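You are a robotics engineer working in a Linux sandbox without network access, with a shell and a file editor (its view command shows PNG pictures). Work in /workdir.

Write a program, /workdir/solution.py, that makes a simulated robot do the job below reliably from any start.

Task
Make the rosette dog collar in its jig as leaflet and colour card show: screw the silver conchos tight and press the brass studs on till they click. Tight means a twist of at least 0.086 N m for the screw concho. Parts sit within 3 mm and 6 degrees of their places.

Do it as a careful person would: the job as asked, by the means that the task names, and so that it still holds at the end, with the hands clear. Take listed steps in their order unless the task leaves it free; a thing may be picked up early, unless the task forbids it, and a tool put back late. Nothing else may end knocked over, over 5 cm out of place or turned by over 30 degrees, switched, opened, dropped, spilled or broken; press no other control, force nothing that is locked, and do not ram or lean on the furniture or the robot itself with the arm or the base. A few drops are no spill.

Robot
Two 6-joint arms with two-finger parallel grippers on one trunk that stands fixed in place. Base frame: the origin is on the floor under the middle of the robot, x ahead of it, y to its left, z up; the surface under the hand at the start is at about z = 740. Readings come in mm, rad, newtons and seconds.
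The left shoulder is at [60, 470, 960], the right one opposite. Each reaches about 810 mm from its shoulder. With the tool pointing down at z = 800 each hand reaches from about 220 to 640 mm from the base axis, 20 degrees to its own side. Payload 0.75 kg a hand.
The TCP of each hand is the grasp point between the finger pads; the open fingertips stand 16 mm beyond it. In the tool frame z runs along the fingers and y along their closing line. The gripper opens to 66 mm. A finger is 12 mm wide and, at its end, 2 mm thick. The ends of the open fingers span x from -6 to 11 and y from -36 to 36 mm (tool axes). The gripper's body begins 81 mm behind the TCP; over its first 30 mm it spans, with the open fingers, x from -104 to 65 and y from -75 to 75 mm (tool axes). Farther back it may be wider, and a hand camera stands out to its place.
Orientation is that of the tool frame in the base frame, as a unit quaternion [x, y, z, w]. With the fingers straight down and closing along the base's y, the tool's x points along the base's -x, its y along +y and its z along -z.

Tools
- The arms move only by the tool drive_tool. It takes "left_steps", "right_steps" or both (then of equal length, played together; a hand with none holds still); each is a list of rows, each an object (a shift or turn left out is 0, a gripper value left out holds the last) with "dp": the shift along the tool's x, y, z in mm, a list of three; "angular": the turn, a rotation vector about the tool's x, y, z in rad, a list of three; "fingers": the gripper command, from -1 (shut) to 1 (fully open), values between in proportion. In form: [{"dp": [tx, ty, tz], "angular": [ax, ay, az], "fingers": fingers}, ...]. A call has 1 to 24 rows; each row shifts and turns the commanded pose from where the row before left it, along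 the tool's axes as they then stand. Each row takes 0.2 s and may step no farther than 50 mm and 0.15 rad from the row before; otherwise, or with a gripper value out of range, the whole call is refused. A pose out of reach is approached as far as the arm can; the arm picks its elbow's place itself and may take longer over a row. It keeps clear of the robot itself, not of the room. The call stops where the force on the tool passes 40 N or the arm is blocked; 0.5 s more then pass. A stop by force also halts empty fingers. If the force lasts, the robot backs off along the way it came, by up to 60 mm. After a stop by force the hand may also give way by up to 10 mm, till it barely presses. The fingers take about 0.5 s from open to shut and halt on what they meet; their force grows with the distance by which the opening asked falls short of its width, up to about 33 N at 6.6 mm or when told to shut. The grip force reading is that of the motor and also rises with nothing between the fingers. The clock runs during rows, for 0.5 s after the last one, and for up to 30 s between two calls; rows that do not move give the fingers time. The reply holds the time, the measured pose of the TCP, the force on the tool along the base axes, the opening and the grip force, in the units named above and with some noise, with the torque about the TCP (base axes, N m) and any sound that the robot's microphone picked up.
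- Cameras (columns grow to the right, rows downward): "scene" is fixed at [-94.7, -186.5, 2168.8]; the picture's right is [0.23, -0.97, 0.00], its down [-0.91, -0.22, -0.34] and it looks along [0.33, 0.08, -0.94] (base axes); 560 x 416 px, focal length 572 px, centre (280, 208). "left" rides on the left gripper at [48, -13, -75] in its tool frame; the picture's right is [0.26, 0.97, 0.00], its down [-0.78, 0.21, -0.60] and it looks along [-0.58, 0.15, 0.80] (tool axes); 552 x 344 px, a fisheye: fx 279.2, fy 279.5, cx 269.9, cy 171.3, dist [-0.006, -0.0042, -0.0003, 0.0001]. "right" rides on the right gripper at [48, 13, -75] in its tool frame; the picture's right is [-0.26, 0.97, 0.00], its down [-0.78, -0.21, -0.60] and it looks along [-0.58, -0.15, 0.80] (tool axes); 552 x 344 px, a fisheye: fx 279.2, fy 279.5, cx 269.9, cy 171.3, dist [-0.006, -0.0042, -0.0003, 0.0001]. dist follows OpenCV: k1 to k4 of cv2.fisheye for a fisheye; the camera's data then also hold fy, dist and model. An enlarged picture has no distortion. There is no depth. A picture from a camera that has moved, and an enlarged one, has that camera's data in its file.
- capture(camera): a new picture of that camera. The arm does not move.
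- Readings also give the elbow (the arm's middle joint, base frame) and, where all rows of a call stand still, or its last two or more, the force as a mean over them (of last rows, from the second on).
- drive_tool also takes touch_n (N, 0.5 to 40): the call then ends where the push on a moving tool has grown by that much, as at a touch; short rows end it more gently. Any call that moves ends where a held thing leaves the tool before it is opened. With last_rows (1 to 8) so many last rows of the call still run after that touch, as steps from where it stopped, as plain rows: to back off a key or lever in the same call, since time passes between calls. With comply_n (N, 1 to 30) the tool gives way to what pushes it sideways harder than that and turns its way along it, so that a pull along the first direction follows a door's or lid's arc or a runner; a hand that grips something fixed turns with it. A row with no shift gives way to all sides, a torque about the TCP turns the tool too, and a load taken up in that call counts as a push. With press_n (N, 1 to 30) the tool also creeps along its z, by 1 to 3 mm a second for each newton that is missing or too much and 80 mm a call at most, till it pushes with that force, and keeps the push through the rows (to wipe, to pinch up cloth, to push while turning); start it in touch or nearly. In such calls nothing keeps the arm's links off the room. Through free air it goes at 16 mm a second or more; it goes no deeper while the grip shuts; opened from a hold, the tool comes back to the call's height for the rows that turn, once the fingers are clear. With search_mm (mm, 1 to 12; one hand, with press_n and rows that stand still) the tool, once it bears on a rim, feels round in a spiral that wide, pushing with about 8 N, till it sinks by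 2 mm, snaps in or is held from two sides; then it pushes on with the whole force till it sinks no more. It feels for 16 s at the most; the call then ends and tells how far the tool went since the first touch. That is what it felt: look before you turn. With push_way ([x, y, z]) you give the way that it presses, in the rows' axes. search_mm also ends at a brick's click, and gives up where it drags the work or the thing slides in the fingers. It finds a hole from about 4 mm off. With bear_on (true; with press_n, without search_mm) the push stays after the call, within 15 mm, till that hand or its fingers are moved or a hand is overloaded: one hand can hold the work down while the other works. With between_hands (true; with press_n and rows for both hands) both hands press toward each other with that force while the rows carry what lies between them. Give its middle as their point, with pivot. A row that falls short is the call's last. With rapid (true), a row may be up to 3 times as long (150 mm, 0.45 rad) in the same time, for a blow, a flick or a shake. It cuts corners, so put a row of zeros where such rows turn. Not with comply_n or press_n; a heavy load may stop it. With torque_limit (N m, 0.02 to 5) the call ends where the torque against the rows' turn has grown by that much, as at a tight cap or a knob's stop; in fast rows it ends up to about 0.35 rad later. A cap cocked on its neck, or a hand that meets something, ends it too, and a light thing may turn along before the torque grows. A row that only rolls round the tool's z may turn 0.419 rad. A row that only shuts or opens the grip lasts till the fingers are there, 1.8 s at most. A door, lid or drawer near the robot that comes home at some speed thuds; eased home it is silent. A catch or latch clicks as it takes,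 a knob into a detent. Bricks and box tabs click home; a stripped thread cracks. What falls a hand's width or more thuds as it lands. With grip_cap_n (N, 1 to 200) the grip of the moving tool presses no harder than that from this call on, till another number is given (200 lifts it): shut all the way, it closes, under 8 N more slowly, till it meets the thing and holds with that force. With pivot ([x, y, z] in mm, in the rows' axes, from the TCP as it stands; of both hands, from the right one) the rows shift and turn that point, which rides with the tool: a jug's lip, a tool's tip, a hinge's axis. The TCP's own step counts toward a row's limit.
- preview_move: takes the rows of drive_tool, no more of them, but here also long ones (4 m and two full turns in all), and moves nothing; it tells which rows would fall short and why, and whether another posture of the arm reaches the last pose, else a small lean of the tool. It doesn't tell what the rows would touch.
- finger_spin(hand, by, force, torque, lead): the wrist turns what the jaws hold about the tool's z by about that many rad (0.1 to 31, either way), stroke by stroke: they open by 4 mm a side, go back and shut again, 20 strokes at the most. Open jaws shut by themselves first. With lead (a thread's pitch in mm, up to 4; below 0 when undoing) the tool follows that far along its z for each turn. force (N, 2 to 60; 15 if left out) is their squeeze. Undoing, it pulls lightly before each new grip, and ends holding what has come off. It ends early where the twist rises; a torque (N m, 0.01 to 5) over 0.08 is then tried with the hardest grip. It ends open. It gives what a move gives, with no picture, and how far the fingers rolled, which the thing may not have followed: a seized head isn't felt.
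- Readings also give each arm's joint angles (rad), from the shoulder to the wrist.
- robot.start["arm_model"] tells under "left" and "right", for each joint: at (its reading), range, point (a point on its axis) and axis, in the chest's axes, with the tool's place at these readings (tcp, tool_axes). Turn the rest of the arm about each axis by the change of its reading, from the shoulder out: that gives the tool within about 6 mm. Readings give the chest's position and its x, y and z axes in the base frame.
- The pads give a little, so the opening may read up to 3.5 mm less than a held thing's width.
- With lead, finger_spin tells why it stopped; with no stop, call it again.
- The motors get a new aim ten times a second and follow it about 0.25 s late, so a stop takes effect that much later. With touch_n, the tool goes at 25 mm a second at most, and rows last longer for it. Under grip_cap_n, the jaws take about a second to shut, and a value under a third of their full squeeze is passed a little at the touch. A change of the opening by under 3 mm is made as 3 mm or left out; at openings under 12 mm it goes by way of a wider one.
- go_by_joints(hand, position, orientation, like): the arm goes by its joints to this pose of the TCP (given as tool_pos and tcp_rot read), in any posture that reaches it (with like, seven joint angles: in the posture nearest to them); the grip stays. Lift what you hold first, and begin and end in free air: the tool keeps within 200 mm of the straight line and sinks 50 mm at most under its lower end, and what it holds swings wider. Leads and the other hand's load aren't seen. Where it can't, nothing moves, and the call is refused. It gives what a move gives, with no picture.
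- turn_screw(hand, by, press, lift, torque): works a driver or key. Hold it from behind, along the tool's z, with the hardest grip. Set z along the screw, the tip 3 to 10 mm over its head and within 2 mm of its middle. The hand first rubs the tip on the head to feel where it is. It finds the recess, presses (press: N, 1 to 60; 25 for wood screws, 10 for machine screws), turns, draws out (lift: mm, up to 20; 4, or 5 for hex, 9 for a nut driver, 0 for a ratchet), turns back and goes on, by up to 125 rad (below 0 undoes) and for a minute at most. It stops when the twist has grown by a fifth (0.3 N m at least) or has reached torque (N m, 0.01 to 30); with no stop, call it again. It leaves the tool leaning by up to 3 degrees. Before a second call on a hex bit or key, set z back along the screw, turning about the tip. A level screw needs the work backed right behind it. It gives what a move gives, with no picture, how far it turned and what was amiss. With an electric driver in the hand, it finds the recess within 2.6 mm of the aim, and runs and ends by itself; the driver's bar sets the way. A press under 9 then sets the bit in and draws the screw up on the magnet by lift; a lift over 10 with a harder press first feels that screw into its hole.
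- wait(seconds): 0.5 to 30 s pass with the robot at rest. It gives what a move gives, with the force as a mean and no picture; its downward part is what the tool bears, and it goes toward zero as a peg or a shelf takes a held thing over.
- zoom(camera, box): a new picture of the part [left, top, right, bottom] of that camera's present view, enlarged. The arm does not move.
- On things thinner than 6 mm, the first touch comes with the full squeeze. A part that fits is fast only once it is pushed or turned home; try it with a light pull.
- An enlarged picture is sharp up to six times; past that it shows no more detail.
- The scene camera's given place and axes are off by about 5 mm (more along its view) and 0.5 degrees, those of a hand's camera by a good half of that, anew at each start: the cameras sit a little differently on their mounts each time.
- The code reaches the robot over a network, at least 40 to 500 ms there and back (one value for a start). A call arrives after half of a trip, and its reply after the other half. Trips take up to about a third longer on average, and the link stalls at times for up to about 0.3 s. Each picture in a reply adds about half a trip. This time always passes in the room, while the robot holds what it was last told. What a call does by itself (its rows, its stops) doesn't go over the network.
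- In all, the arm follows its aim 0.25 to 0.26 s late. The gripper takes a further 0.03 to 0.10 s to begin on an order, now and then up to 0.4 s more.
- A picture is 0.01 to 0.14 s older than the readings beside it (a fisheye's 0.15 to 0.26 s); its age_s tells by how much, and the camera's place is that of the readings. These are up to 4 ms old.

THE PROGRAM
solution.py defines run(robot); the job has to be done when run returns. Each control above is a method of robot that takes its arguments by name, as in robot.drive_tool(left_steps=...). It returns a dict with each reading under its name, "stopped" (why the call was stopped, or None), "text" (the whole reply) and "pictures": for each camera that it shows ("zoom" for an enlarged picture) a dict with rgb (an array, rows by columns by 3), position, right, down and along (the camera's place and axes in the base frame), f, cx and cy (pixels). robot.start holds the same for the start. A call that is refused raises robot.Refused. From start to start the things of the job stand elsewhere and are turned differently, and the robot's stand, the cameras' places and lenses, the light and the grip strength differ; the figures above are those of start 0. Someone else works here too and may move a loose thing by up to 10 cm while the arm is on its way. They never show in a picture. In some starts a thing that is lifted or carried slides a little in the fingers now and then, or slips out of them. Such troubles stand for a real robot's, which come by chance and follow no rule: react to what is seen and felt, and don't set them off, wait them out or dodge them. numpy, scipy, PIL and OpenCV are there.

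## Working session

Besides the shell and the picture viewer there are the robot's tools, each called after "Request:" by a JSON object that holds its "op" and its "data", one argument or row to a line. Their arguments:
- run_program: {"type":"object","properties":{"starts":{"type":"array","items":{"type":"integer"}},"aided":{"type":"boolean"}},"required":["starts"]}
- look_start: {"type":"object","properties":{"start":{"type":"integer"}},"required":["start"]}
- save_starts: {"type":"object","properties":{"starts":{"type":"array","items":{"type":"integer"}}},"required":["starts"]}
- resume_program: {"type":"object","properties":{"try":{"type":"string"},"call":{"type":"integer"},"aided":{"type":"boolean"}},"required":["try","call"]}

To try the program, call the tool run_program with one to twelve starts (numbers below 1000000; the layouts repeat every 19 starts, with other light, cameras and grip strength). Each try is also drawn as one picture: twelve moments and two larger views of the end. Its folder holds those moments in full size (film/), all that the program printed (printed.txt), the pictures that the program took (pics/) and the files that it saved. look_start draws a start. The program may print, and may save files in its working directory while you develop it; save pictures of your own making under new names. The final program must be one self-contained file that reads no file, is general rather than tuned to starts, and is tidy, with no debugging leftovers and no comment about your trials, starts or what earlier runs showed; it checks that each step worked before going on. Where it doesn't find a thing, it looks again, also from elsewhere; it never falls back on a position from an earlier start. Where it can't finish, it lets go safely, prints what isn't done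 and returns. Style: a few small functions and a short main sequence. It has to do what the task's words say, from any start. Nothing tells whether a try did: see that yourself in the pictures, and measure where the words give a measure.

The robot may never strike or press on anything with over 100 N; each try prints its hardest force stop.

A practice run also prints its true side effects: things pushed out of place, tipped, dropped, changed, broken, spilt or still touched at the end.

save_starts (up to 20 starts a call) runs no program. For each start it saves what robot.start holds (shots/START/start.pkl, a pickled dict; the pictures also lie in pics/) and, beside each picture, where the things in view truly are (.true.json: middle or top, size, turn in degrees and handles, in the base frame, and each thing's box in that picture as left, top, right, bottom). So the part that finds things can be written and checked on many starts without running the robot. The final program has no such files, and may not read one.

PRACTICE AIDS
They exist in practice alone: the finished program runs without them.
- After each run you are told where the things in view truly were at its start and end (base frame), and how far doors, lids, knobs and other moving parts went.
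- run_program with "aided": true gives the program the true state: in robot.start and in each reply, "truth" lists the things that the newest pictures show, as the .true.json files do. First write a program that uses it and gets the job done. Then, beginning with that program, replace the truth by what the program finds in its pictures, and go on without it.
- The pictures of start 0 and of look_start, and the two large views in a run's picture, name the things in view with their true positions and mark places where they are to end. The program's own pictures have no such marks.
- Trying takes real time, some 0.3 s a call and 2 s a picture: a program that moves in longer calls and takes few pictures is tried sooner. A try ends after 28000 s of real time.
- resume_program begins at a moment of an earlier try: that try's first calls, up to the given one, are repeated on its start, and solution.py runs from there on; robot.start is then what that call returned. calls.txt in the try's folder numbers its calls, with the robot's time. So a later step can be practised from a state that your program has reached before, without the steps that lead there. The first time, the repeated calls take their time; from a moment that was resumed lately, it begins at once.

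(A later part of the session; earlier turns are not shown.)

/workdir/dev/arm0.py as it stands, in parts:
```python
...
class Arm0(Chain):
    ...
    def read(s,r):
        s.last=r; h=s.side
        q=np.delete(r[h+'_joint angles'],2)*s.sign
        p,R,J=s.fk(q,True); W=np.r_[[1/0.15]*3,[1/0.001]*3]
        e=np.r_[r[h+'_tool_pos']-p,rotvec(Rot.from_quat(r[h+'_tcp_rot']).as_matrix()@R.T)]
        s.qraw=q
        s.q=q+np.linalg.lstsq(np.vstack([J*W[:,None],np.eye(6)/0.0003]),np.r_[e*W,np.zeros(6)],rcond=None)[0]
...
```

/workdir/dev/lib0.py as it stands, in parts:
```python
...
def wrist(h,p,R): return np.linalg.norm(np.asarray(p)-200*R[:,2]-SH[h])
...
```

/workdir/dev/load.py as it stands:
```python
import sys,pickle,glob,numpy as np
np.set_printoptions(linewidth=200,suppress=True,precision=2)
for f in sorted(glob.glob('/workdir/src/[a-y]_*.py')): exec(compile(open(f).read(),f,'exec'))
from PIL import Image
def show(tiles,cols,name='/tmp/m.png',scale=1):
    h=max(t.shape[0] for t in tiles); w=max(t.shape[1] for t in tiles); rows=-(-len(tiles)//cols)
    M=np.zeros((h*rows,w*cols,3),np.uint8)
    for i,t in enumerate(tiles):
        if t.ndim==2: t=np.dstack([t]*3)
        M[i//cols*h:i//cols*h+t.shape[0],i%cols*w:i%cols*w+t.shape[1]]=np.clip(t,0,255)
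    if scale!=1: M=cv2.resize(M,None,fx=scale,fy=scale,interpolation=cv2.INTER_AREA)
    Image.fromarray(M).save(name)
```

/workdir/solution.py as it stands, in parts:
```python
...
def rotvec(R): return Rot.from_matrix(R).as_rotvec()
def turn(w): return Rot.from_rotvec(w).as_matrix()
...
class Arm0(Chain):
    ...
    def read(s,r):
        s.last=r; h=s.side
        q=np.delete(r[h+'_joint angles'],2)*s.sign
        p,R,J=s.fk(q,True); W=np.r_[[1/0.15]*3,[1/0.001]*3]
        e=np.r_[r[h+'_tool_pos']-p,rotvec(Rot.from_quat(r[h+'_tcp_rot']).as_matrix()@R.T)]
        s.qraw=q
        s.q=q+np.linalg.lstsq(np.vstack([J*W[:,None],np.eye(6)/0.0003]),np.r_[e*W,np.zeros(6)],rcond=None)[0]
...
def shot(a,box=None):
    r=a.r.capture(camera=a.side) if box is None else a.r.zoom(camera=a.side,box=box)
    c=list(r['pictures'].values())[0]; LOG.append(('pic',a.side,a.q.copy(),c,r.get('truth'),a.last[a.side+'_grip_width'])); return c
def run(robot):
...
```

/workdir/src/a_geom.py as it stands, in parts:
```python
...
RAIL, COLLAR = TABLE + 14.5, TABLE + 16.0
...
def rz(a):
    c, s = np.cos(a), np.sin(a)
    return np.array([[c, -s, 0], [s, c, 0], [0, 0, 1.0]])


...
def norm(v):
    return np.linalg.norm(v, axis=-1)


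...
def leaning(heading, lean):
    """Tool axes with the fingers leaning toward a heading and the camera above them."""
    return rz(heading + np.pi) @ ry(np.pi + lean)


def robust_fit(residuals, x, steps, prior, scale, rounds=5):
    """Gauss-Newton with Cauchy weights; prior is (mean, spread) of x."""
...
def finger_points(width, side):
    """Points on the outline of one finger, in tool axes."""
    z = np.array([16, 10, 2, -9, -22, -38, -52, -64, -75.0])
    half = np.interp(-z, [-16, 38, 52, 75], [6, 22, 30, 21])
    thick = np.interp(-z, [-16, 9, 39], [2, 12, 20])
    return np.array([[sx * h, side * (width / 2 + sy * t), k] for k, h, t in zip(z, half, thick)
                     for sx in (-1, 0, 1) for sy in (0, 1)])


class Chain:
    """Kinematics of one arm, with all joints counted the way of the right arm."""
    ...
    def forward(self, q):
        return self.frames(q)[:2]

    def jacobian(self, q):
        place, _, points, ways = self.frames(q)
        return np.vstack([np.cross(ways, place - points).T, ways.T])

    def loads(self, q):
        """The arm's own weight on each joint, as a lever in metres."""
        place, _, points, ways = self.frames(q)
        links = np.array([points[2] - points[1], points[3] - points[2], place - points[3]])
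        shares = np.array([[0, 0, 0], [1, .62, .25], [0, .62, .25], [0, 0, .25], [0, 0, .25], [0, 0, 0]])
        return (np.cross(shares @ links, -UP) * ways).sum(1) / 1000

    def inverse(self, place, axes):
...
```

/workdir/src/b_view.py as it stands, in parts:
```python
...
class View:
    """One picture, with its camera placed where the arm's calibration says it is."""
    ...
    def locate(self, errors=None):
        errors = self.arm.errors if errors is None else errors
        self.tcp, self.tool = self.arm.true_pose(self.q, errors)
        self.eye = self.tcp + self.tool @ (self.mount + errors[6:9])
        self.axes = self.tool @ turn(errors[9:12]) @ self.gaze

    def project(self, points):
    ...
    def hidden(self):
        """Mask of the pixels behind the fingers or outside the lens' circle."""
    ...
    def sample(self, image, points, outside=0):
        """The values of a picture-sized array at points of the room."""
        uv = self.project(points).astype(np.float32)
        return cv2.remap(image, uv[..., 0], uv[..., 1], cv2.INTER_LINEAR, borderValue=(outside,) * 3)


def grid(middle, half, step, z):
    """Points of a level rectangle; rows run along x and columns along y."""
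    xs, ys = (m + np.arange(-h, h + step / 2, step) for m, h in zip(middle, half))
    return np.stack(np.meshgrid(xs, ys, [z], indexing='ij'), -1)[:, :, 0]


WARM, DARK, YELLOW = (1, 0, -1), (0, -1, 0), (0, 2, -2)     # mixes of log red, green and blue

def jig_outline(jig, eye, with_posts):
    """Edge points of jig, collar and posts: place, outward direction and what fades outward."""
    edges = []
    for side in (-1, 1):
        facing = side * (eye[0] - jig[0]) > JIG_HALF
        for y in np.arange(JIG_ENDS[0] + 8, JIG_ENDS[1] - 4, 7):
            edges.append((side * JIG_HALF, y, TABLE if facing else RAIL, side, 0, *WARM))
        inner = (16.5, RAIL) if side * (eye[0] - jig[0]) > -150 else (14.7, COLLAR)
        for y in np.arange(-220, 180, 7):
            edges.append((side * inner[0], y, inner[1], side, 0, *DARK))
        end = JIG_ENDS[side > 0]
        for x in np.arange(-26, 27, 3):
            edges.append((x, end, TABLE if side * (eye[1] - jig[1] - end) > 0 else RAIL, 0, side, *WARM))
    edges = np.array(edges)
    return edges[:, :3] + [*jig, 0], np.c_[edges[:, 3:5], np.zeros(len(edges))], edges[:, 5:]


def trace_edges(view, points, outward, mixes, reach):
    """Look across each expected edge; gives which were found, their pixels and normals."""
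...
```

View /tmp/m.png

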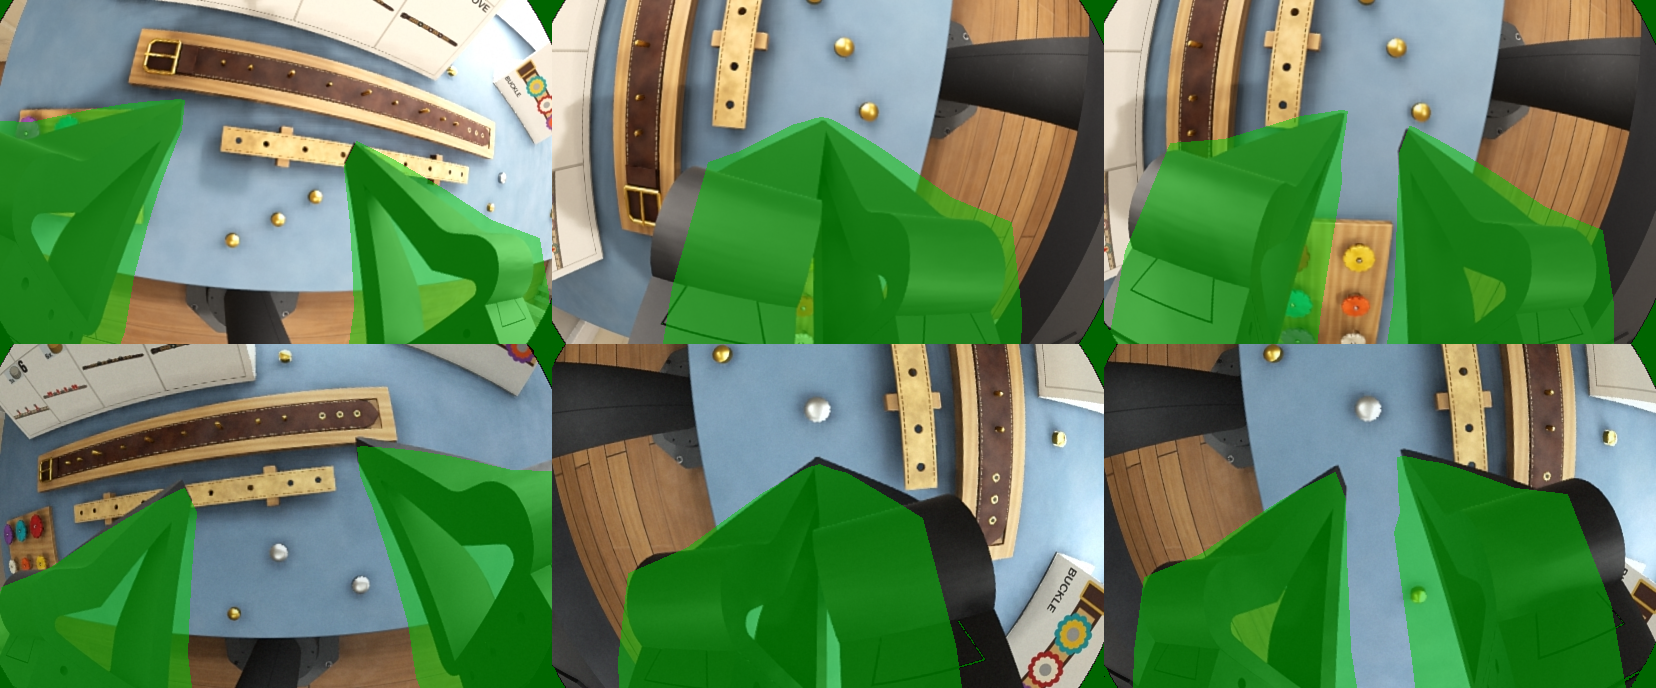

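```bash
cd /workdir && python3 - <<'E'
s=open('src/a_geom.py').read()
s=s.replace("""    thick = np.interp(-z, [-16, 9, 39], [2, 12, 20])
    return np.array([[sx * h, side * (width / 2 + sy * t), k] for k, h, t in zip(z, half, thick)
                     for sx in (-1, 0, 1) for sy in (0, 1)])""","""    faces = np.c_[np.interp(-z, [0, 55], [0, 4]), np.interp(-z, [-16, 9, 39, 52], [2, 13, 24, 28])]
    return np.array([[sx * h, side * (width / 2 + y), k] for k, h, ys in zip(z, half, faces)
                     for sx in (-1, 0, 1) for y in ys])""")
open('src/a_geom.py','w').write(s)
s=open('src/b_view.py').read()
s=s.replace("def jig_outline(jig, eye, with_posts):","def jig_outline(jig, eye):").replace("of jig, collar and posts","of jig and collar")
s+='''
def spot_jig(view, guess, spread):
    """Where the jig seems to lie in a view, as (middle, yaw): a dark band between two warm rails."""
    logs, seen = view.logs(1.0), 1 - view.hidden().astype(np.float32)
    best = (12, None, None)
    for yaw in np.radians(np.arange(-10, 10.1, 1.25)):
        points = grid((0, 0), (spread + 46, spread + 270), 2, 0) @ rz(yaw).T + [*guess, RAIL]
        flat = ndimage.uniform_filter1d(view.sample(logs, points), 4, axis=0)
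        green, warm = flat[..., 1], flat @ np.float32(WARM)
        contrasts = [np.minimum(np.roll(green, 11 * s, 0) - green,
                                np.roll(warm, 11 * s, 0) - np.roll(warm, 21 * s, 0)) for s in (-1, 1)]
        whole = ndimage.minimum_filter1d(view.sample(seen, points), 43, axis=0, mode='constant') > 0.9
        votes = (np.clip(np.minimum(*contrasts) / 0.3, 0, 1) - 0.35) * whole
        totals = ndimage.uniform_filter1d(votes, 245, axis=1, mode='constant')[:, 130:-140] * 245
        totals -= 2 * np.abs(np.linspace(-1, 1, totals.shape[1]))
        i, j = np.unravel_index(totals.argmax(), totals.shape)
        if totals[i, j] > best[0]:
            best = (totals[i, j], points[i, j + 135, :2], yaw)
    return best[1:]


def fit_errors(arms, jig, sightings, scale):
    """Joint offsets, sag and camera mounts of both arms and the jig's place, from its edges."""
    def residuals(x):
        parts = []
        for view, points, pixels, normals in sightings:
            view.locate(x[2:].reshape(2, -1)[arms.index(view.arm)])
            parts.append(((view.project(points + [*x[:2], 0]) - pixels) * normals).sum(1))
        return np.concatenate(parts)

    spread = np.r_[50, 50, ERROR_SPREAD, ERROR_SPREAD]
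    x = robust_fit(residuals, np.r_[jig, arms[0].errors, arms[1].errors], spread / 200,
                   (np.r_[jig, arms[0].expected, arms[1].expected], spread / 4), scale, 3)
    arms[0].errors, arms[1].errors = x[2:].reshape(2, -1)
    for view, *_ in sightings:
        view.locate()
    return x[:2]


def sight_jig(view, jig, reach, seems=None):
    """The jig's edges in a view: their places on the jig, their pixels and their normals."""
    points, outward, mixes = jig_outline(jig, view.eye)
    points -= [*jig, 0]
    middle, yaw = seems or (jig, 0)
    found, pixels, normals = trace_edges(view, points @ rz(yaw).T + [*middle, 0], outward, mixes, reach)
    return view, points[found], pixels[found], normals[found]

'''
open('src/b_view.py','w').write(s)
open('src/a_geom.py','a').write('''
ERROR_SPREAD = np.r_[[0.03] * 3, [0.05] * 3, [3] * 3, [0.005] * 3, [0.02] * 4]
''')
E
cat > dev/t3.py <<'E'
exec(open('/workdir/dev/load.py').read())
import time
class FA:
    def __init__(s,st,h): s.chain=Chain(st,h); s.errors=np.zeros(16); s.expected=np.zeros(16); s.side=h
    def true_pose(s,q,e): return s.chain.forward(q+e[:6]+np.r_[0,e[12:16],0]*s.chain.loads(q))
def calib(run,start):
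    st=pickle.load(open(f'shots/{start}/start.pkl','rb'))
    L=pickle.load(open(f'runs/{run}/log.pkl','rb'))
    A={h:FA(st,h) for h in('left','right')}; arms=list(A.values()); S=[]; jig=None; V=[]
    for l in L:
        if l[0]!='pic' or l[5]<60: continue
        a=A[l[1]]; a.q=l[2]; a.width=l[5]; v=View(l[3],a); v.truth=l[4]; V.append(v)
        t=time.time()
        seems=spot_jig(v,(500,10) if jig is None else jig,130 if jig is None else 40)
        if seems[0] is None: print('none'); continue
        if jig is None: jig=seems[0]
        s=sight_jig(v,jig,8,seems); jig=fit_errors(arms,jig,S+[s],2.0)
        s=sight_jig(v,jig,5); jig=fit_errors(arms,jig,S+[s],1.0)
        s=sight_jig(v,jig,3); S.append(s)
        print(l[1],seems[0],round(np.degrees(seems[1]),1),jig,len(s[1]),round(time.time()-t,2))
    for _ in range(2):
        S=[sight_jig(s[0],jig,3) for s in S]; jig=fit_errors(arms,jig,S,0.6)
    print('jig',jig)
    for a in arms: e=a.errors; print(np.degrees(e[:6]),e[6:9],np.degrees(e[9:12]),e[12:])
    print('resid',[round(float(np.median(abs(((v.project(p+[*jig,0])-px)*n).sum(1)))),2) for v,p,px,n in S])
    for v in V: v.locate()
    return arms,jig,V,S
if __name__=='__main__':
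    arms,jig,V,S=calib(sys.argv[1],sys.argv[2]); T=[]
    for v in V:
        im=cv2.resize(v.rgb,None,fx=2,fy=2,interpolation=cv2.INTER_CUBIC)
        for s in S:
            if s[0] is v:
                for p in s[2]: cv2.circle(im,(int(p[0]*2+1),int(p[1]*2+1)),1,(0,255,0),-1)
        for t in v.truth:
            c=np.array(t['centre']); c[2]=t['foot_top_z'][1]-(4 if 'r' not in t['name'][-7:-5] and t['size'][2]>5 else 0)
            p=v.project(c); cv2.drawMarker(im,(int(p[0]*2+1),int(p[1]*2+1)),(255,0,255),cv2.MARKER_CROSS,12,1)
        T.append(im)
    show([T[i] for i in (0,1,5,9,12,14)],2,scale=0.75)
E
python3 dev/t3.py 015_start1 1; python3 dev/t3.py 015_start8 8
```

```text
none
left [433.3   27.88] -5.0 [434.04  25.64] 241 0.18
left [427.86  33.51] 1.2 [428.72  23.55] 244 0.13
left [403.02  27.5 ] -8.8 [426.92  23.  ] 105 0.16
left [422.88  24.91] 1.2 [428.04  27.64] 223 0.19
left [416.09  28.68] -5.0 [428.93  29.62] 87 0.21
left [440.86  30.93] 6.2 [429.79  30.25] 53 0.24
left [423.84  31.03] -7.5 [430.21  30.07] 45 0.27
none
right [437.76  40.41] 2.5 [430.66  29.2 ] 236 0.31
right [422.66  29.2 ] 0.0 [430.57  29.19] 216 0.34
right [394.42  26.88] 10.0 [429.78  29.22] 97 0.36
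right [419.79  29.  ] 1.2 [432.06  26.64] 181 0.39
right [453.73  22.82] -10.0 [431.36  27.14] 58 0.42
right [453.17  24.27] -7.5 [431.26  27.06] 40 0.45
right [421.29  26.18] 5.0 [431.14  23.59] 31 0.48
jig [431.42  23.53]
[ 1.18 -0.83  0.53 -4.51  0.79 -1.48] [0.24 1.35 3.07] [-0.06  0.11 -0.02] [-0.01 -0.    0.   -0.  ]
[-0.7   0.37 -0.21  2.82  1.49 -0.28] [-5.57 -0.21  1.82] [ 0.02 -0.06 -0.01] [-0. -0. -0. -0.]
resid [0.28, 0.21, 0.31, 0.22, 0.34, 0.33, 0.22, 0.32, 0.42, 0.41, 0.38, 0.51, 0.42, 0.29]
none
left [581.4   28.72] -3.7 [585.58  24.34] 272 0.19
left [587.58  24.34] 0.0 [589.9   17.53] 233 0.14
left [611.72  20.4 ] 7.5 [591.76  14.22] 68 0.16
left [595.93  22.14] -1.2 [591.19  17.21] 199 0.19
left [583.2   17.56] -2.5 [588.75  16.84] 163 0.23
left [612.47  20.5 ] 8.8 [588.79  17.29] 61 0.25
left [592.79  17.29] 0.0 [589.51  18.09] 43 0.28
none
right [583.94 -17.7 ] -2.5 [589.06  17.84] 264 0.3
right [595.06  25.84] 0.0 [590.51  18.54] 239 0.33
right [604.48  17.63] -3.7 [592.82  19.18] 65 0.37
right [596.82  19.27] 1.2 [592.7   19.06] 199 0.39
right [582.71  18.62] 2.5 [591.74  19.75] 111 0.41
right [623.25  14.19] -10.0 [592.1   19.61] 51 0.43
right [598.1   19.48] -1.2 [591.79  18.8 ] 40 0.46
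jig [591.31  18.58]
[-0.2  -0.15  0.28  0.34 -2.2  -3.3 ] [0.47 0.41 2.01] [-0.18 -0.04 -0.04] [ 0.  0. -0.  0.]
[ 1.46 -0.54  0.8  -3.88 -2.83  2.32] [-1.73  0.62  0.92] [ 0.17 -0.04  0.01] [ 0.01  0.   -0.   -0.  ]
resid [0.24, 0.47, 0.33, 0.21, 0.35, 0.17, 0.2, 0.17, 0.32, 0.46, 0.24, 0.2, 0.15, 0.15]
```

View /tmp/m.png

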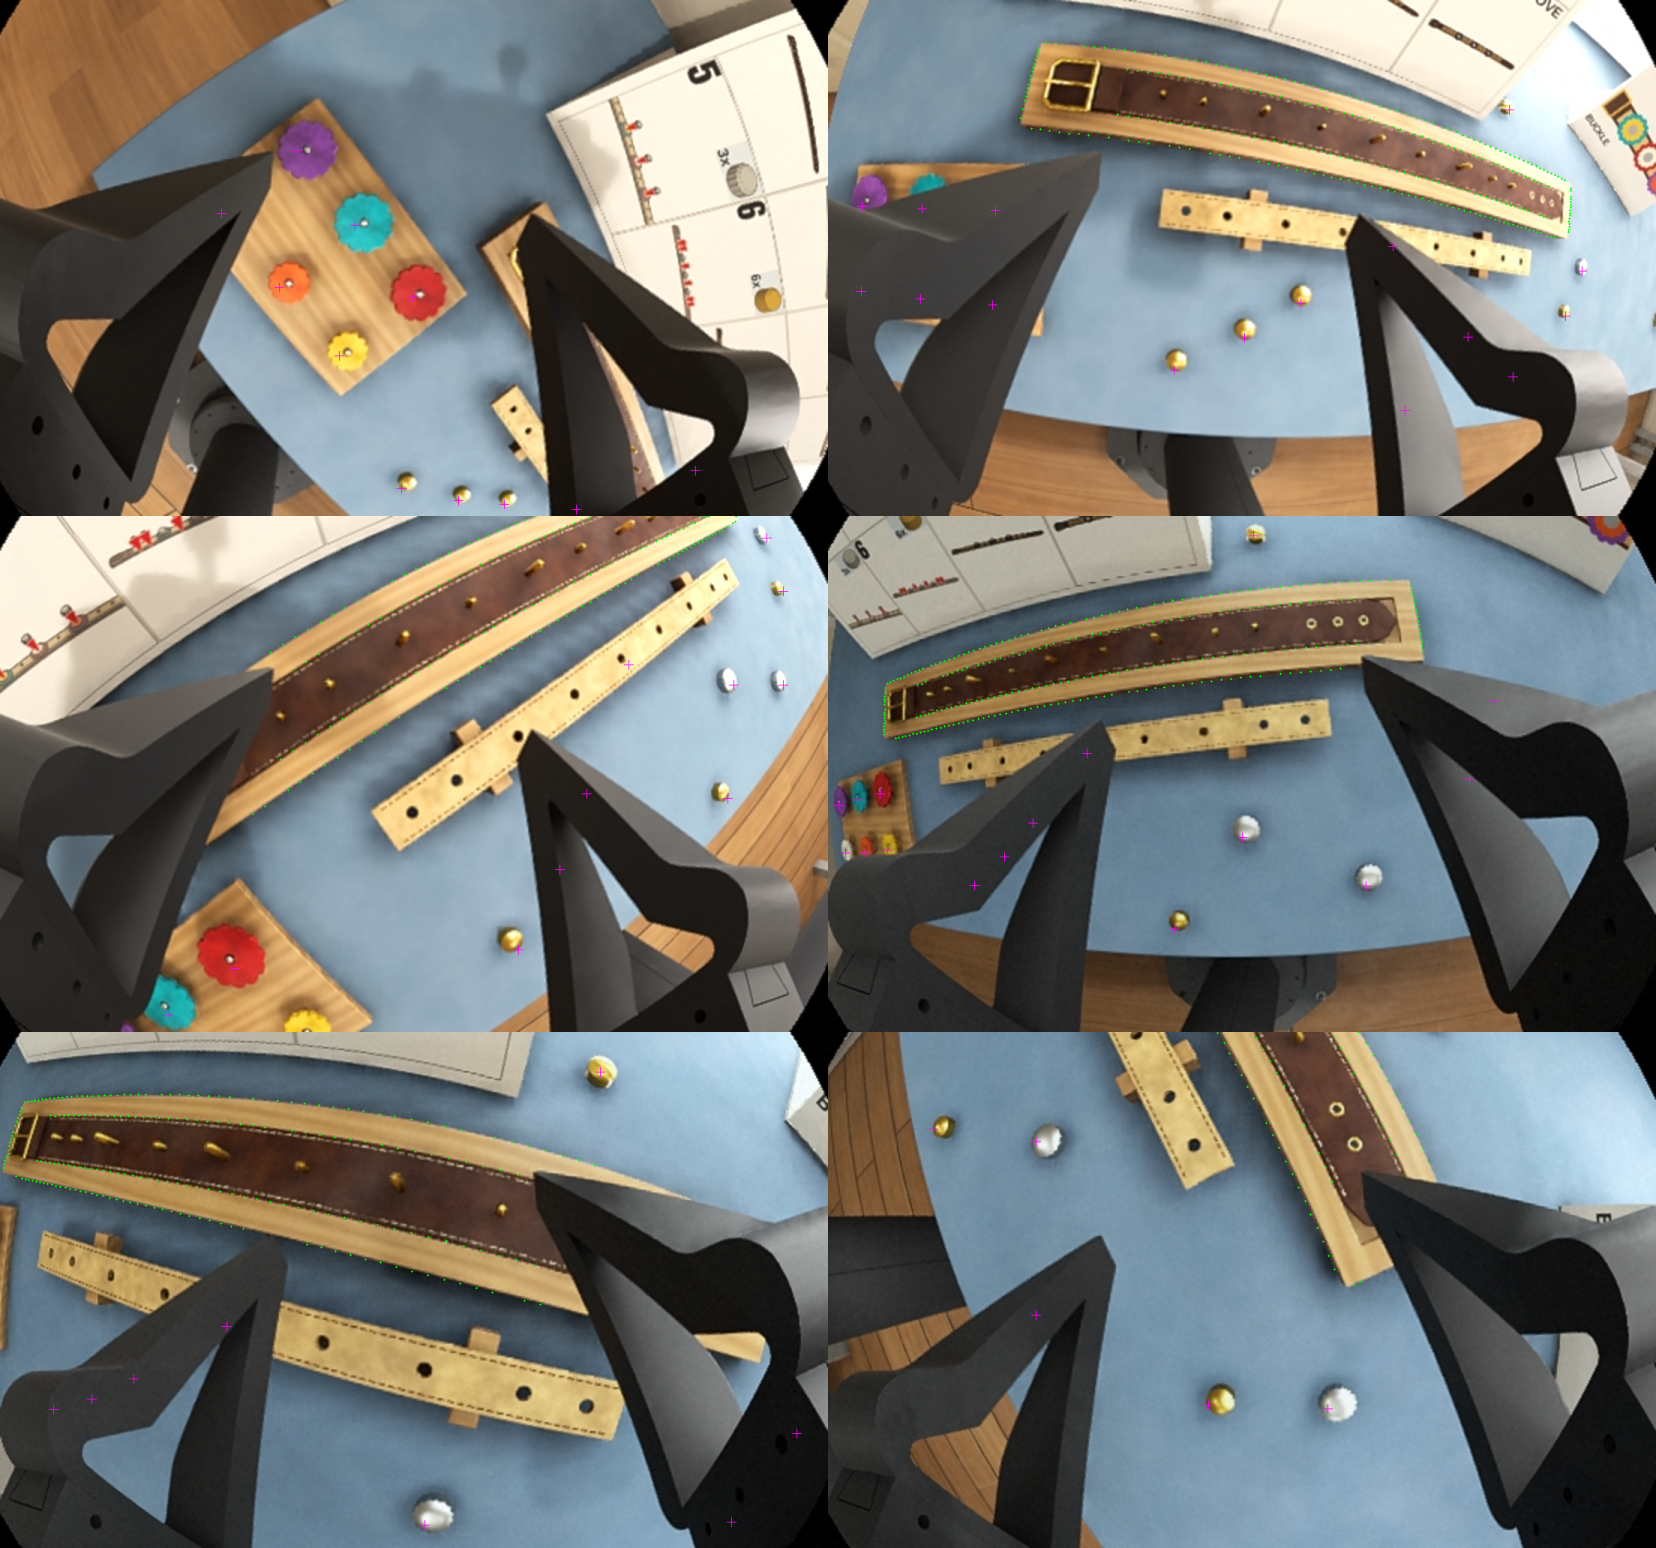

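```bash
cd /workdir
cat > src/c_arm.py <<'E'

# ---------------------------------------------------------------- arms
class Arm:
    """One arm, steered in joint space so that sag and friction can be allowed for."""

    def __init__(self, robot, side):
        self.robot, self.side = robot, side
        self.chain = Chain(robot.start, side)
        self.errors, self.expected = np.zeros(16), np.zeros(16)
        self.note(robot.start)
        self.aim = self.q.copy()        # the joint angles that the motors are told
        self.bias = -self.band(self.q)[0]

    def note(self, reply):
        """Take over the readings of a reply; the tool's pose refines the coarse joint angles."""
        self.reply = reply
        read = lambda name: np.array(reply[f'{self.side}_{name}'])
        q = np.delete(read('joint angles'), 2) * self.chain.signs
        place, axes = self.chain.forward(q)
        gap = np.r_[read('tool_pos') - place, rotvec(Rotation.from_quat(read('tcp_rot')).as_matrix() @ axes.T)]
        weights = np.repeat([10, 1400], 3)
        self.q = q + np.linalg.lstsq(np.vstack([self.chain.jacobian(q) * weights[:, None], np.eye(6) * 1800]),
                                     np.r_[gap * weights, np.zeros(6)], rcond=None)[0]
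        self.width = float(read('grip_width'))

    def offsets(self, q, errors):
        return errors[:6] + np.r_[0, errors[12:], 0] * self.chain.loads(q)

    def true_pose(self, q=None, errors=None):
        q = self.q if q is None else q
        return self.chain.forward(q + self.offsets(q, self.errors if errors is None else errors))

    def solve(self, place, axes):
        q = self.chain.inverse(place, axes)
        return q - self.offsets(q, self.errors)

    def band(self, q):
        """Middle and half width of the range in which a motor's aim may lead without moving it."""
        load = self.chain.loads(q)[1]
        return (np.array([0, 0.016 - 0.075 * load, 0, 0, 0, 0]),
                np.array([0.0015, 0.009 + 0.022 * load, 0.005, 0.002, 0.003, 0.002]))

    def play(self, aims, opening=None, **options):
        """Send joint aims as rows, split where a row would be too long."""
        rows, ends = [], []
        for start, end in zip([self.aim, *aims], aims):
            (p0, r0), (p1, r1) = self.chain.forward(start), self.chain.forward(end)
            count = int(max(norm(p1 - p0) / 42, norm(rotvec(r0.T @ r1)) / 0.13, np.abs(end - start).max() / 0.2)) + 1
            for q in np.linspace(start, end, count + 1)[1:]:
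                p1, r1 = self.chain.forward(q)
                rows.append({'dp': (r0.T @ (p1 - p0)).tolist(), 'angular': rotvec(r0.T @ r1).tolist()})
                ends.append(q)
                p0, r0 = p1, r1
        if opening is not None:
            rows[0]['fingers'] = float(np.clip(opening / 33 - 1, -1, 1))
        for i in range(0, len(rows), 24):
            self.note(self.robot.drive_tool(**{self.side + '_steps': rows[i:i + 24]}, **options))
            self.aim = ends[i:i + 24][-1]
            if self.reply['stopped']:
                self.aim = self.q + self.band(self.q)[0]
                self.bias[:] = 0
                return False
        return True

    def follow(self, path, opening=None):
        """Move along joint angles, each motor leading by the edge of its friction band."""
        aims, lead, last, before = [], self.aim - self.q - self.band(self.q)[0], self.q, self.q
        for q in path:
            middle, half = self.band(q)
            moves = np.abs(q - last) > 0.0006
            lead = np.where(moves, self.bias + np.sign(q - last) * half, lead)
            before, last = np.where(moves, last, before), np.where(moves, q, last)
            aims.append(q + middle + lead)
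        start = self.q
        if not self.play(aims + aims[-1:], opening):
            return False
        middle, half = self.band(self.q)
        lead, way = self.aim - self.q - middle, np.sign(last - before)
        moved = (way != 0) & ((way * (self.q - start) > 0.0012) | (len(path) > 1))
        self.bias = np.where(moved, lead - way * half, np.clip(self.bias, lead - half, lead + half))
        return True

    def glide(self, place, axes=None, speed=30, opening=None):
        """Move the tool in a straight line, easing in and out."""
        p0, r0 = self.true_pose()
        twist = np.zeros(3) if axes is None else rotvec(r0.T @ axes)
        count = int(1.4 * max(norm(place - p0) / speed, norm(twist) / 0.12)) + 2
        shares = (1 - np.cos(np.linspace(0, np.pi, count + 1)[1:])) / 2
        return self.follow([self.solve(p0 + s * (place - p0), r0 @ turn(s * twist)) for s in shares], opening)

    def nudge(self, place, axes, slack):
        """One step toward a pose, sparing the sticky shoulder and elbow where the wrist will do."""
        p0, r0 = self.true_pose()
        gap = np.r_[place - p0, rotvec(axes @ r0.T)]
        slope = self.chain.jacobian(self.q)
        weights = np.array([10, 10, 1 / slack, 40, 40, 40])
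        for free in ([0, 3, 4, 5], [0, 1, 3, 4, 5], [0, 1, 2, 3, 4, 5]):
            step = np.zeros(6)
            step[free] = np.linalg.lstsq(np.vstack([slope[:, free] * weights[:, None], 30 * np.eye(len(free))]),
                                         np.r_[gap * weights, np.zeros(len(free))], rcond=None)[0]
            rest = gap - slope @ step
            if abs(rest[2]) < slack and norm(rest[3:]) < 0.02:
                break
        return self.follow([self.q + step])

    def settle(self, place, axes, within=0.5, slack=1.0):
        """Bring the tool to a pose: level within one margin, in height within the other."""
        for _ in range(14):
            p0, r0 = self.true_pose()
            if norm((place - p0)[:2]) < within and abs(place[2] - p0[2]) < slack and norm(rotvec(axes @ r0.T)) < 0.025:
                return True
            self.nudge(place, axes, slack * 0.7)
        return False

    def grip(self, opening):
        self.play([self.aim] * 5, opening)
        return self.width

    def look(self):
        return View(self.robot.capture(camera=self.side)['pictures'][self.side], self)

    def zoom(self, point, radius):
        """An enlarged picture of the surroundings of a point."""
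        lens = View(self.robot.start['pictures'][self.side], self)
        lens.mount, lens.gaze = self.lens
        lens.locate()
        height, width = lens.rgb.shape[:2]
        half = np.clip(lens.picture['f'] * radius / norm(point - lens.eye), 46, height / 2)
        u, v = np.clip(lens.project(point), half, [width - half, height - half])
        box = [int(round(b)) for b in (u - half, v - half, u + half, v + half)]
        return View(self.robot.zoom(camera=self.side, box=box)['pictures']['zoom'], self)

E
python3 - <<'E'
s=open('/workdir/src/c_arm.py').read()
s=s.replace("""        self.bias = -self.band(self.q)[0]
""","""        self.bias = -self.band(self.q)[0]
        self.lens = View(robot.start['pictures'][side], self)
""").replace("""        lens = View(self.robot.start['pictures'][self.side], self)
        lens.mount, lens.gaze = self.lens
        lens.locate()
""","""        lens = self.lens
        lens.q = self.q
        lens.locate()
""")
open('/workdir/src/c_arm.py','w').write(s)
E
cat > src/d_plan.py <<'E'

# ---------------------------------------------------------------- postures and paths
def box_points(xs, ys, zs, step=18):
    spans = [np.linspace(a, b, int((b - a) / step) + 2) for a, b in (xs, ys, zs)]
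    return np.stack(np.meshgrid(*spans), -1).reshape(-1, 3)


HAND_BODY = np.vstack([box_points((-22, 22), (-76, 76), (-102, -74)),       # finger rail
                       box_points((36, 66), (-26, 26), (-95, -64)),         # camera
                       box_points((-112, 66), (-24, 24), (-150, -108))])    # brackets


class Heights:
    """A map of how high things stand on the table."""
    MIDDLE, HALF, STEP = (480, 0), (420, 760), 2.0

    def __init__(self):
        self.points = grid(self.MIDDLE, self.HALF, self.STEP, TABLE)
        self.z = self.points[..., 2].copy()

    def cells(self, points):
        index = np.rint((points[..., :2] - self.points[0, 0, :2]) / self.STEP).astype(int)
        return tuple(np.moveaxis(np.clip(index, 0, np.array(self.z.shape) - 1), -1, 0))

    def room(self, points):
        """How far the lowest of some points is above what stands under it."""
        return (points[..., 2] - self.z[self.cells(points)]).min()


def joint_room(q):
    """How far a posture is from the joints' ends, the stretched elbow and the straight wrist."""
    return min(q[2] - 0.47, 2.75 - q[2], 2.95 - abs(q[3]), q[4] - 0.2, 2.05 - q[4], 2.99 - abs(q[5]))


def postures(arm, place, lean, heights, opening, headings=None):
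    """The ways to have the tool at a place with this lean, as (cost, heading), best first."""
    fingers = np.vstack([finger_points(opening, side) for side in (-1, 1)])
    ways = []
    for heading in np.radians(np.arange(-180, 180, 3)) if headings is None else headings:
        axes = leaning(heading, lean)
        q = arm.solve(place, axes)
        room = min(joint_room(q), joint_room(arm.solve(place + 45 * UP, axes)))
        if room < 0:
            continue
        tips = place + fingers @ axes.T
        tips[:, 2] = np.maximum(tips[:, 2], tips[:, 2].min() + 2)
        gaps = heights.room(tips), heights.room(place + HAND_BODY @ axes.T) - 6
        if min(gaps) > 0:
            cost = 0.05 / (room + 0.05) + 2 / (gaps[1] + 2) + 0.3 * max(0, 0.6 - q[4]) + 0.03 * np.abs(q - arm.q).max()
            ways.append((cost, heading))
    return sorted(ways)


def travel(arm, q, heights):
    """Go to a posture by the joints, arching over whatever is in the way."""
    hand = np.vstack([HAND_BODY, finger_points(66, -1), finger_points(66, 1), [[0, 0, 45]]])
    count = int(np.abs((q - arm.q) * [3, 3, 2, 1, 1, 1]).max() / 0.09) + 3
    shares = np.linspace(0, 1, count + 1)[1:, None]
    line = arm.q + (1 - np.cos(np.pi * shares)) / 2 * (q - arm.q)
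    for arch in np.arange(0, 0.8, 0.05):
        path = line + arch * np.sin(np.pi * shares) ** 0.7 * [0, -1, 0.5, 0, 0, 0] if arch else line
        poses = [arm.true_pose(step) for step in path]
        rooms = np.array([heights.room(p + hand @ r.T) for p, r in poses])
        if rooms.min() > min(12, rooms[0] - 2, rooms[-1] - 2):
            break
    return arm.follow(list(path))

E
cat > dev/hook.py <<'E'

import pickle, time
np.set_printoptions(linewidth=200,suppress=True,precision=2)
LOG=[]
_View=View.__init__
def _init(s,picture,arm):
    _View(s,picture,arm); LOG.append(('pic',arm.side,dict(picture=picture,q=s.q,width=s.width,errors=arm.errors.copy(),tag=TAG[0],truth=TRUTH[0],call=CALLS[0])))
View.__init__=_init
TAG=['']; TRUTH=[None]; CALLS=[0]
class Spy:
    def __init__(s,r): s.r=r; s.start=r.start; s.Refused=r.Refused; TRUTH[0]=r.start.get('truth')
    def __getattr__(s,n):
        def f(**k):
            r=getattr(s.r,n)(**k); CALLS[0]+=1
            if r.get('truth'): TRUTH[0]=r['truth']
            if n not in('capture','zoom'):
                LOG.append(('call',n,k,{a:b for a,b in r.items() if a not in('truth','pictures')},CALLS[0]))
                ex=[l for l in r['text'].split('\n') if not l.startswith(('t:','left','right','chest'))or 'reach' in l or 'short' in l]
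                if r['stopped'] or ex: print('  #',CALLS[0],r['stopped'],ex)
            return r
        return f
def save(): pickle.dump(LOG,open('log.pkl','wb'))
def truth(name,near=None):
    T=[np.array(t['centre']) for t in TRUTH[0] if name in t['name']]
    return T if near is None else min(T,key=lambda c:norm(c[:2]-near[:2]))
E
cat > dev/x1.py <<'E'
def park(arm,H):
    sg=np.sign(arm.chain.shoulder[1]); q=np.array([-sg*0.1,-0.25,1.75,0,1.2,0.]); q[3],q[5]=arm.q[3]*0.5,arm.q[5]
    travel(arm,q,H)
def world(jig):
    H=Heights(); X,Y=H.points[...,0]-jig[0],H.points[...,1]-jig[1]
    H.z[(abs(X)<32)&(Y>-268)&(Y<248)]=COLLAR
    H.z=np.maximum(H.z,np.minimum(TABLE+(X-38)*1.7,TABLE+235)); return H
def calibrate(robot):
    arms=[Arm(robot,h) for h in('left','right')]; H=world((425,0)); jig=None; S=[]
    for a in arms: park(a,H)
    for a in arms:
        sg=np.sign(a.chain.shoulder[1])
        for dx,y,z,hd in [(-110,130,940,-5),(-60,130,880,-22),(-80,230,880,15),(-70,150,880,-58),(-60,170,830,-10)]:
            p=np.array([390,sg*y,z]) if jig is None else np.array([jig[0]+dx,jig[1]+sg*y,z])
            W=postures(a,p,0.58,H,66)
            if not W: print('no way',p); continue
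            h=min(W,key=lambda w:w[0]*0.3+abs(w[1]-sg*np.radians(hd)))[1]
            travel(a,a.solve(p,leaning(h,0.58)),H); TAG[0]='survey'; v=a.look()
            seems=spot_jig(v,(500,10) if jig is None else jig,130 if jig is None else 40)
            if seems[0] is None: print('none'); continue
            if jig is None: jig=seems[0]
            jig=fit_errors(arms,jig,S+[sight_jig(v,jig,8,seems)],2.0)
            jig=fit_errors(arms,jig,S+[sight_jig(v,jig,5)],1.0)
            S.append(sight_jig(v,jig,3)); H=world(jig)
            print(a.side,round(np.degrees(h)),seems[0],jig,len(S[-1][1]))
        park(a,H)
    for _ in range(2):
        S=[sight_jig(s[0],jig,3) for s in S]; jig=fit_errors(arms,jig,S,0.6)
    print('jig',jig)
    return arms,jig,world(jig)
LEAN=np.radians(35)
def tcp_for(base,axes,tip=2.0):
    return base+tip*UP-axes@[-6,0,16]
E
cat > dev/e10.py <<'E'
def run(robot):
    robot=Spy(robot)
    try: main(robot)
    finally: save()
def main(robot):
    arms,jig,H=calibrate(robot); L,R=arms
    def visit(a,c,z,tag,op,rad,hs=(25,12)):
        base=np.r_[c[:2],z]
        W=postures(a,base+15*UP,LEAN,H,op)
        if not W: print('no way',tag,c); return
        ax=leaning(W[0][1],LEAN); p=tcp_for(base,ax)
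        travel(a,a.solve(p+80*UP,ax),H); TAG[0]=tag+' high'; a.look()
        for h in hs:
            a.glide(p+h*UP,ax,opening=op); n=CALLS[0]; e0=a.true_pose()[0]-p-h*UP; ok=a.settle(p+h*UP,ax)
            print(tag,round(np.degrees(W[0][1])),'glide err',e0,'settle',ok,CALLS[0]-n,a.true_pose()[0]-p-h*UP)
            TAG[0]=tag; a.zoom(base+6*UP,rad)
        a.glide(p+80*UP)
    for a in arms:
        sg=np.sign(a.chain.shoulder[1]); a.look()
        for name,z,op,rad,n in(('stud',TABLE,34,17,2),('concho',TABLE,38,19,2),('large',758,56,28,3),('small',758,46,22,3)):
            T=sorted([c for c in ALL[name] if sg*c[1]>-10],key=lambda c:-sg*c[1])
            for c in T[:n]: visit(a,c,z,name,op,rad,(25,) if z>750 else (25,16))
        for i in ((0,2) if sg>0 else (6,7)): visit(a,np.r_[jig[0],jig[1]+POSTS[i]],POST_TOPS[i],'post%d'%i,20,17,(8,))
        park(a,H)
ALL={}
_cal=calibrate
def calibrate(robot):
    for n in('stud','concho','large','small'): ALL[n]=[]
    r=_cal(robot)
    for l in LOG:
        if l[0]=='pic':
            for t in l[2]['truth']:
                for n in ALL:
                    c=np.array(t['centre'])
                    if n in t['name'] and all(norm(c-o)>3 for o in ALL[n]): ALL[n].append(c)
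    return r
E
cat > tools/build.sh <<'E'
#!/bin/bash
cd /workdir; cat src/[a-y]_*.py "$@" > solution.py; python3 -m py_compile solution.py
E
chmod +x tools/build.sh; tools/build.sh dev/hook.py dev/x1.py dev/e10.py
```

```text
(no output)
```

Request:
{"op": "run_program", "data": {
  "starts": [4],
  "aided": true
}}

```text
start 4: the program crashed; ended at 203 s after 83 calls; force stops 0; side effects: none; picture: runs/016_start4/film.png
truly, at the start (base frame, mm): face strap middle [352.0, 57.0, 756.0], turned -96.0 degrees; large leather rosette middle [340.0, 410.0, 760.0], turned -80.0 degrees; large leather rosette middle [351.0, 352.0, 760.0], turned -80.0 degrees; large leather rosette middle [330.0, 467.0, 760.0], turned -80.0 degrees; small leather rosette middle [292.0, 342.0, 760.0], turned -80.0 degrees; small leather rosette middle [271.0, 456.0, 760.0], turned -80.0 degrees; small leather rosette middle [281.0, 399.0, 760.0], turned -80.0 degrees; screw concho middle [258.0, 29.0, 745.0], turned -152.0 degrees; screw concho middle [300.0, -222.0, 745.0], turned 14.0 degrees; screw concho middle [362.0, -307.0, 745.0], turned -158.0 degrees; brass stud middle [228.0, 91.0, 746.0], turned -57.0 degrees; brass stud middle [288.0, 264.0, 746.0], turned 21.0 degrees; brass stud middle [268.0, -115.0, 746.0], turned -39.0 degrees; brass stud middle [232.0, 136.0, 746.0], turned -96.0 degrees; brass stud middle [362.0, -172.0, 746.0], turned 168.0 degrees; strap rest middle [352.0, 57.0, 747.0], turned -96.0 degrees
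truly, at the end (base frame, mm): face strap middle [352.0, 57.0, 756.0], turned -96.0 degrees; large leather rosette middle [340.0, 410.0, 760.0], turned -80.0 degrees; large leather rosette middle [351.0, 352.0, 760.0], turned -80.0 degrees; small leather rosette middle [292.0, 342.0, 760.0], turned -80.0 degrees; small leather rosette middle [271.0, 456.0, 760.0], turned -80.0 degrees; small leather rosette middle [281.0, 399.0, 760.0], turned -80.0 degrees; screw concho middle [258.0, 29.0, 745.0], turned -152.0 degrees; screw concho middle [300.0, -222.0, 745.0], turned 14.0 degrees; screw concho middle [362.0, -307.0, 745.0], turned -158.0 degrees; brass stud middle [228.0, 91.0, 746.0], turned -57.0 degrees; brass stud middle [288.0, 264.0, 746.0], turned 21.0 degrees; brass stud middle [268.0, -115.0, 746.0], turned -39.0 degrees; brass stud middle [232.0, 136.0, 746.0], turned -96.0 degrees; brass stud middle [362.0, -172.0, 746.0], turned 168.0 degrees; colour card middle [519.0, -362.0, 808.0], turned -94.0 degrees; letter h slug middle [402.0, -580.0, 751.0], turned -90.0 degrees
truly, parts that move: door lever turns from 0 (shut) to 40 (open) degrees: -0 at the start, -0 to -0 on the way, -0 at the end
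mm and 0.017 rad)"]
  # 73 None ["left hand out of reach, approached as far as the arm can: row 1 (row 1: the arm would meet the robot's body; short by 26.0 mm and 0.035 rad)"]
  # 74 None ["left hand out of reach, approached as far as the arm can: row 1 (row 1: the arm would meet the robot's body; short by 28.0 mm and 0.035 rad)"]
  # 75 None ["left hand out of reach, approached as far as the arm can: row 1 (row 1: the arm would meet the robot's body; short by 27.0 mm and 0.035 rad)"]
  # 76 None ["left hand out of reach, approached as far as the arm can: row 1 (row 1: the arm would meet the robot's body; short by 25.0 mm and 0.035 rad)"]
  # 82 None ['left hand out of reach, approached as far as the arm can: row 14 (row 14: joint 4 at its end (1 is at the shoulder); short by 11.0 mm and 0.035 rad)']
Traceback (most recent call last):
  File "solution.py", line 525, in run
    try: main(robot)
         ~~~~^^^^^^^
  File "solution.py", line 544, in main
    for c in T[:n]: visit(a,c,z,name,op,rad,(25,) if z>750 else (25,16))
                    ~~~~~^^^^^^^^^^^^^^^^^^^^^^^^^^^^^^^^^^^^^^^^^^^^^^^
  File "solution.py", line 536, in visit
    a.glide(p+h*UP,ax,opening=op); n=CALLS[0]; e0=a.true_pose()[0]-p-h*UP; ok=a.settle(p+h*UP,ax)
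                                                                              ~~~~~~~~^^^^^^^^^^^
  File "solution.py", line 377, in settle
    self.nudge(place, axes, slack * 0.7)
    ~~~~~~~~~~^^^^^^^^^^^^^^^^^^^^^^^^^^
  File "solution.py", line 369, in nudge
    return self.follow([self.q + step])
           ~~~~~~~~~~~^^^^^^^^^^^^^^^^^
  File "solution.py", line 340, in follow
    if not self.play(aims + aims[-1:], opening):
           ~~~~~~~~~^^^^^^^^^^^^^^^^^^^^^^^^^^^
  File "solution.py", line 322, in play
    self.note(self.robot.drive_tool(**{self.side + '_steps': rows[i:i + 24]}, **options))
              ~~~~~~~~~~~~~~~~~~~~~^^^^^^^^^^^^^^^^^^^^^^^^^^^^^^^^^^^^^^^^^^^^^^^^^^^^^
  File "solution.py", line 478, in f
    r=getattr(s.r,n)(**k); CALLS[0]+=1
Refused: row 1 steps farther than a row can; nothing moved
```

```bash
cd /workdir; cut -c1-260 runs/016_start4/printed.txt | head -60
```

```text
left -6 [440.  50.] [433.3   52.97] 175
left -21 [433.3   48.97] [430.54  64.49] 226
left 15 [401.93  63.45] [432.51  71.85] 106
left -60 [416.57  73.24] [432.1   70.23] 68
left -9 [436.1   70.32] [430.48  70.62] 226
right 6 [434.34  68.36] [431.69  70.29] 238
right 21 [433.99  84.24] [432.91  70.17] 233
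right -15 [412.64  72.41] [436.28  68.53] 103
right 60 [430.28  68.53] [436.5   68.29] 67
right 9 [438.5   68.25] [437.1  68.3] 205
jig [437.25  67.9 ]
stud 93 glide err [ 3.01 -0.39  1.05] settle True 3 [ 0.34 -0.04 -0.5 ]
stud 93 glide err [-0.47 -0.56  0.24] settle True 1 [-0.21 -0.28 -0.15]
  # 56 None ["left hand out of reach, approached as far as the arm can: row 2 (row 2: the arm would meet the robot's body; short by 11.0 mm and 0.0 rad)"]
  # 57 None ["left hand out of reach, approached as far as the arm can: row 1 (row 1: the arm would meet the robot's body; short by 21.0 mm and 0.017 rad)"]
  # 58 None ["left hand out of reach, approached as far as the arm can: row 1 (row 1: the arm would meet the robot's body; short by 20.0 mm and 0.017 rad)"]
  # 59 None ["left hand out of reach, approached as far as the arm can: row 1 (row 1: the arm would meet the robot's body; short by 22.0 mm and 0.017 rad)"]
  # 60 None ["left hand out of reach, approached as far as the arm can: row 1 (row 1: the arm would meet the robot's body; short by 21.0 mm and 0.017 rad)"]
  # 61 None ["left hand out of reach, approached as far as the arm can: row 1 (row 1: the arm would meet the robot's body; short by 20.0 mm and 0.017 rad)"]
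  # 62 None ["left hand out of reach, approached as far as the arm can: row 1 (row 1: the arm would meet the robot's body; short by 21.0 mm and 0.017 rad)"]
  # 63 None ["left hand out of reach, approached as far as the arm can: row 1 (row 1: the arm would meet the robot's body; short by 21.0 mm and 0.017 rad)"]
  # 64 None ["left hand out of reach, approached as far as the arm can: row 1 (row 1: the arm would meet the robot's body; short by 21.0 mm and 0.017 rad)"]
  # 65 None ["left hand out of reach, approached as far as the arm can: row 1 (row 1: the arm would meet the robot's body; short by 21.0 mm and 0.017 rad)"]
  # 66 None ["left hand out of reach, approached as far as the arm can: row 1 (row 1: the arm would meet the robot's body; short by 21.0 mm and 0.017 rad)"]
  # 67 None ["left hand out of reach, approached as far as the arm can: row 1 (row 1: the arm would meet the robot's body; short by 22.0 mm and 0.017 rad)"]
  # 68 None ["left hand out of reach, approached as far as the arm can: row 1 (row 1: the arm would meet the robot's body; short by 21.0 mm and 0.017 rad)"]
  # 69 None ["left hand out of reach, approached as far as the arm can: row 1 (row 1: the arm would meet the robot's body; short by 22.0 mm and 0.017 rad)"]
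  # 70 None ["left hand out of reach, approached as far as the arm can: row 1 (row 1: the arm would meet the robot's body; short by 22.0 mm and 0.035 rad)"]
stud 45 glide err [ 0.81 -0.17 41.44] settle False 14 [ 0.28  1.39 38.97]
  # 72 None ["left hand out of reach, approached as far as the arm can: row 1 (row 1: the arm would meet the robot's body; short by 12.0 mm and 0.017 rad)"]
  # 73 None ["left hand out of reach, approached as far as the arm can: row 1 (row 1: the arm would meet the robot's body; short by 26.0 mm and 0.035 rad)"]
  # 74 None ["left hand out of reach, approached as far as the arm can: row 1 (row 1: the arm would meet the robot's body; short by 28.0 mm and 0.035 rad)"]
  # 75 None ["left hand out of reach, approached as far as the arm can: row 1 (row 1: the arm would meet the robot's body; short by 27.0 mm and 0.035 rad)"]
  # 76 None ["left hand out of reach, approached as far as the arm can: row 1 (row 1: the arm would meet the robot's body; short by 25.0 mm and 0.035 rad)"]
  # 82 None ['left hand out of reach, approached as far as the arm can: row 14 (row 14: joint 4 at its end (1 is at the shoulder); short by 11.0 mm and 0.035 rad)']
Traceback (most recent call last):
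  File "solution.py", line 525, in run
    try: main(robot)
         ~~~~^^^^^^^
  File "solution.py", line 544, in main
    for c in T[:n]: visit(a,c,z,name,op,rad,(25,) if z>750 else (25,16))
                    ~~~~~^^^^^^^^^^^^^^^^^^^^^^^^^^^^^^^^^^^^^^^^^^^^^^^
  File "solution.py", line 536, in visit
    a.glide(p+h*UP,ax,opening=op); n=CALLS[0]; e0=a.true_pose()[0]-p-h*UP; ok=a.settle(p+h*UP,ax)
                                                                              ~~~~~~~~^^^^^^^^^^^
  File "solution.py", line 377, in settle
    self.nudge(place, axes, slack * 0.7)
    ~~~~~~~~~~^^^^^^^^^^^^^^^^^^^^^^^^^^
  File "solution.py", line 369, in nudge
    return self.follow([self.q + step])
           ~~~~~~~~~~~^^^^^^^^^^^^^^^^^
  File "solution.py", line 340, in follow
    if not self.play(aims + aims[-1:], opening):
           ~~~~~~~~~^^^^^^^^^^^^^^^^^^^^^^^^^^^
  File "solution.py", line 322, in play
    self.note(self.robot.drive_tool(**{self.side + '_steps': rows[i:i + 24]}, **options))
```

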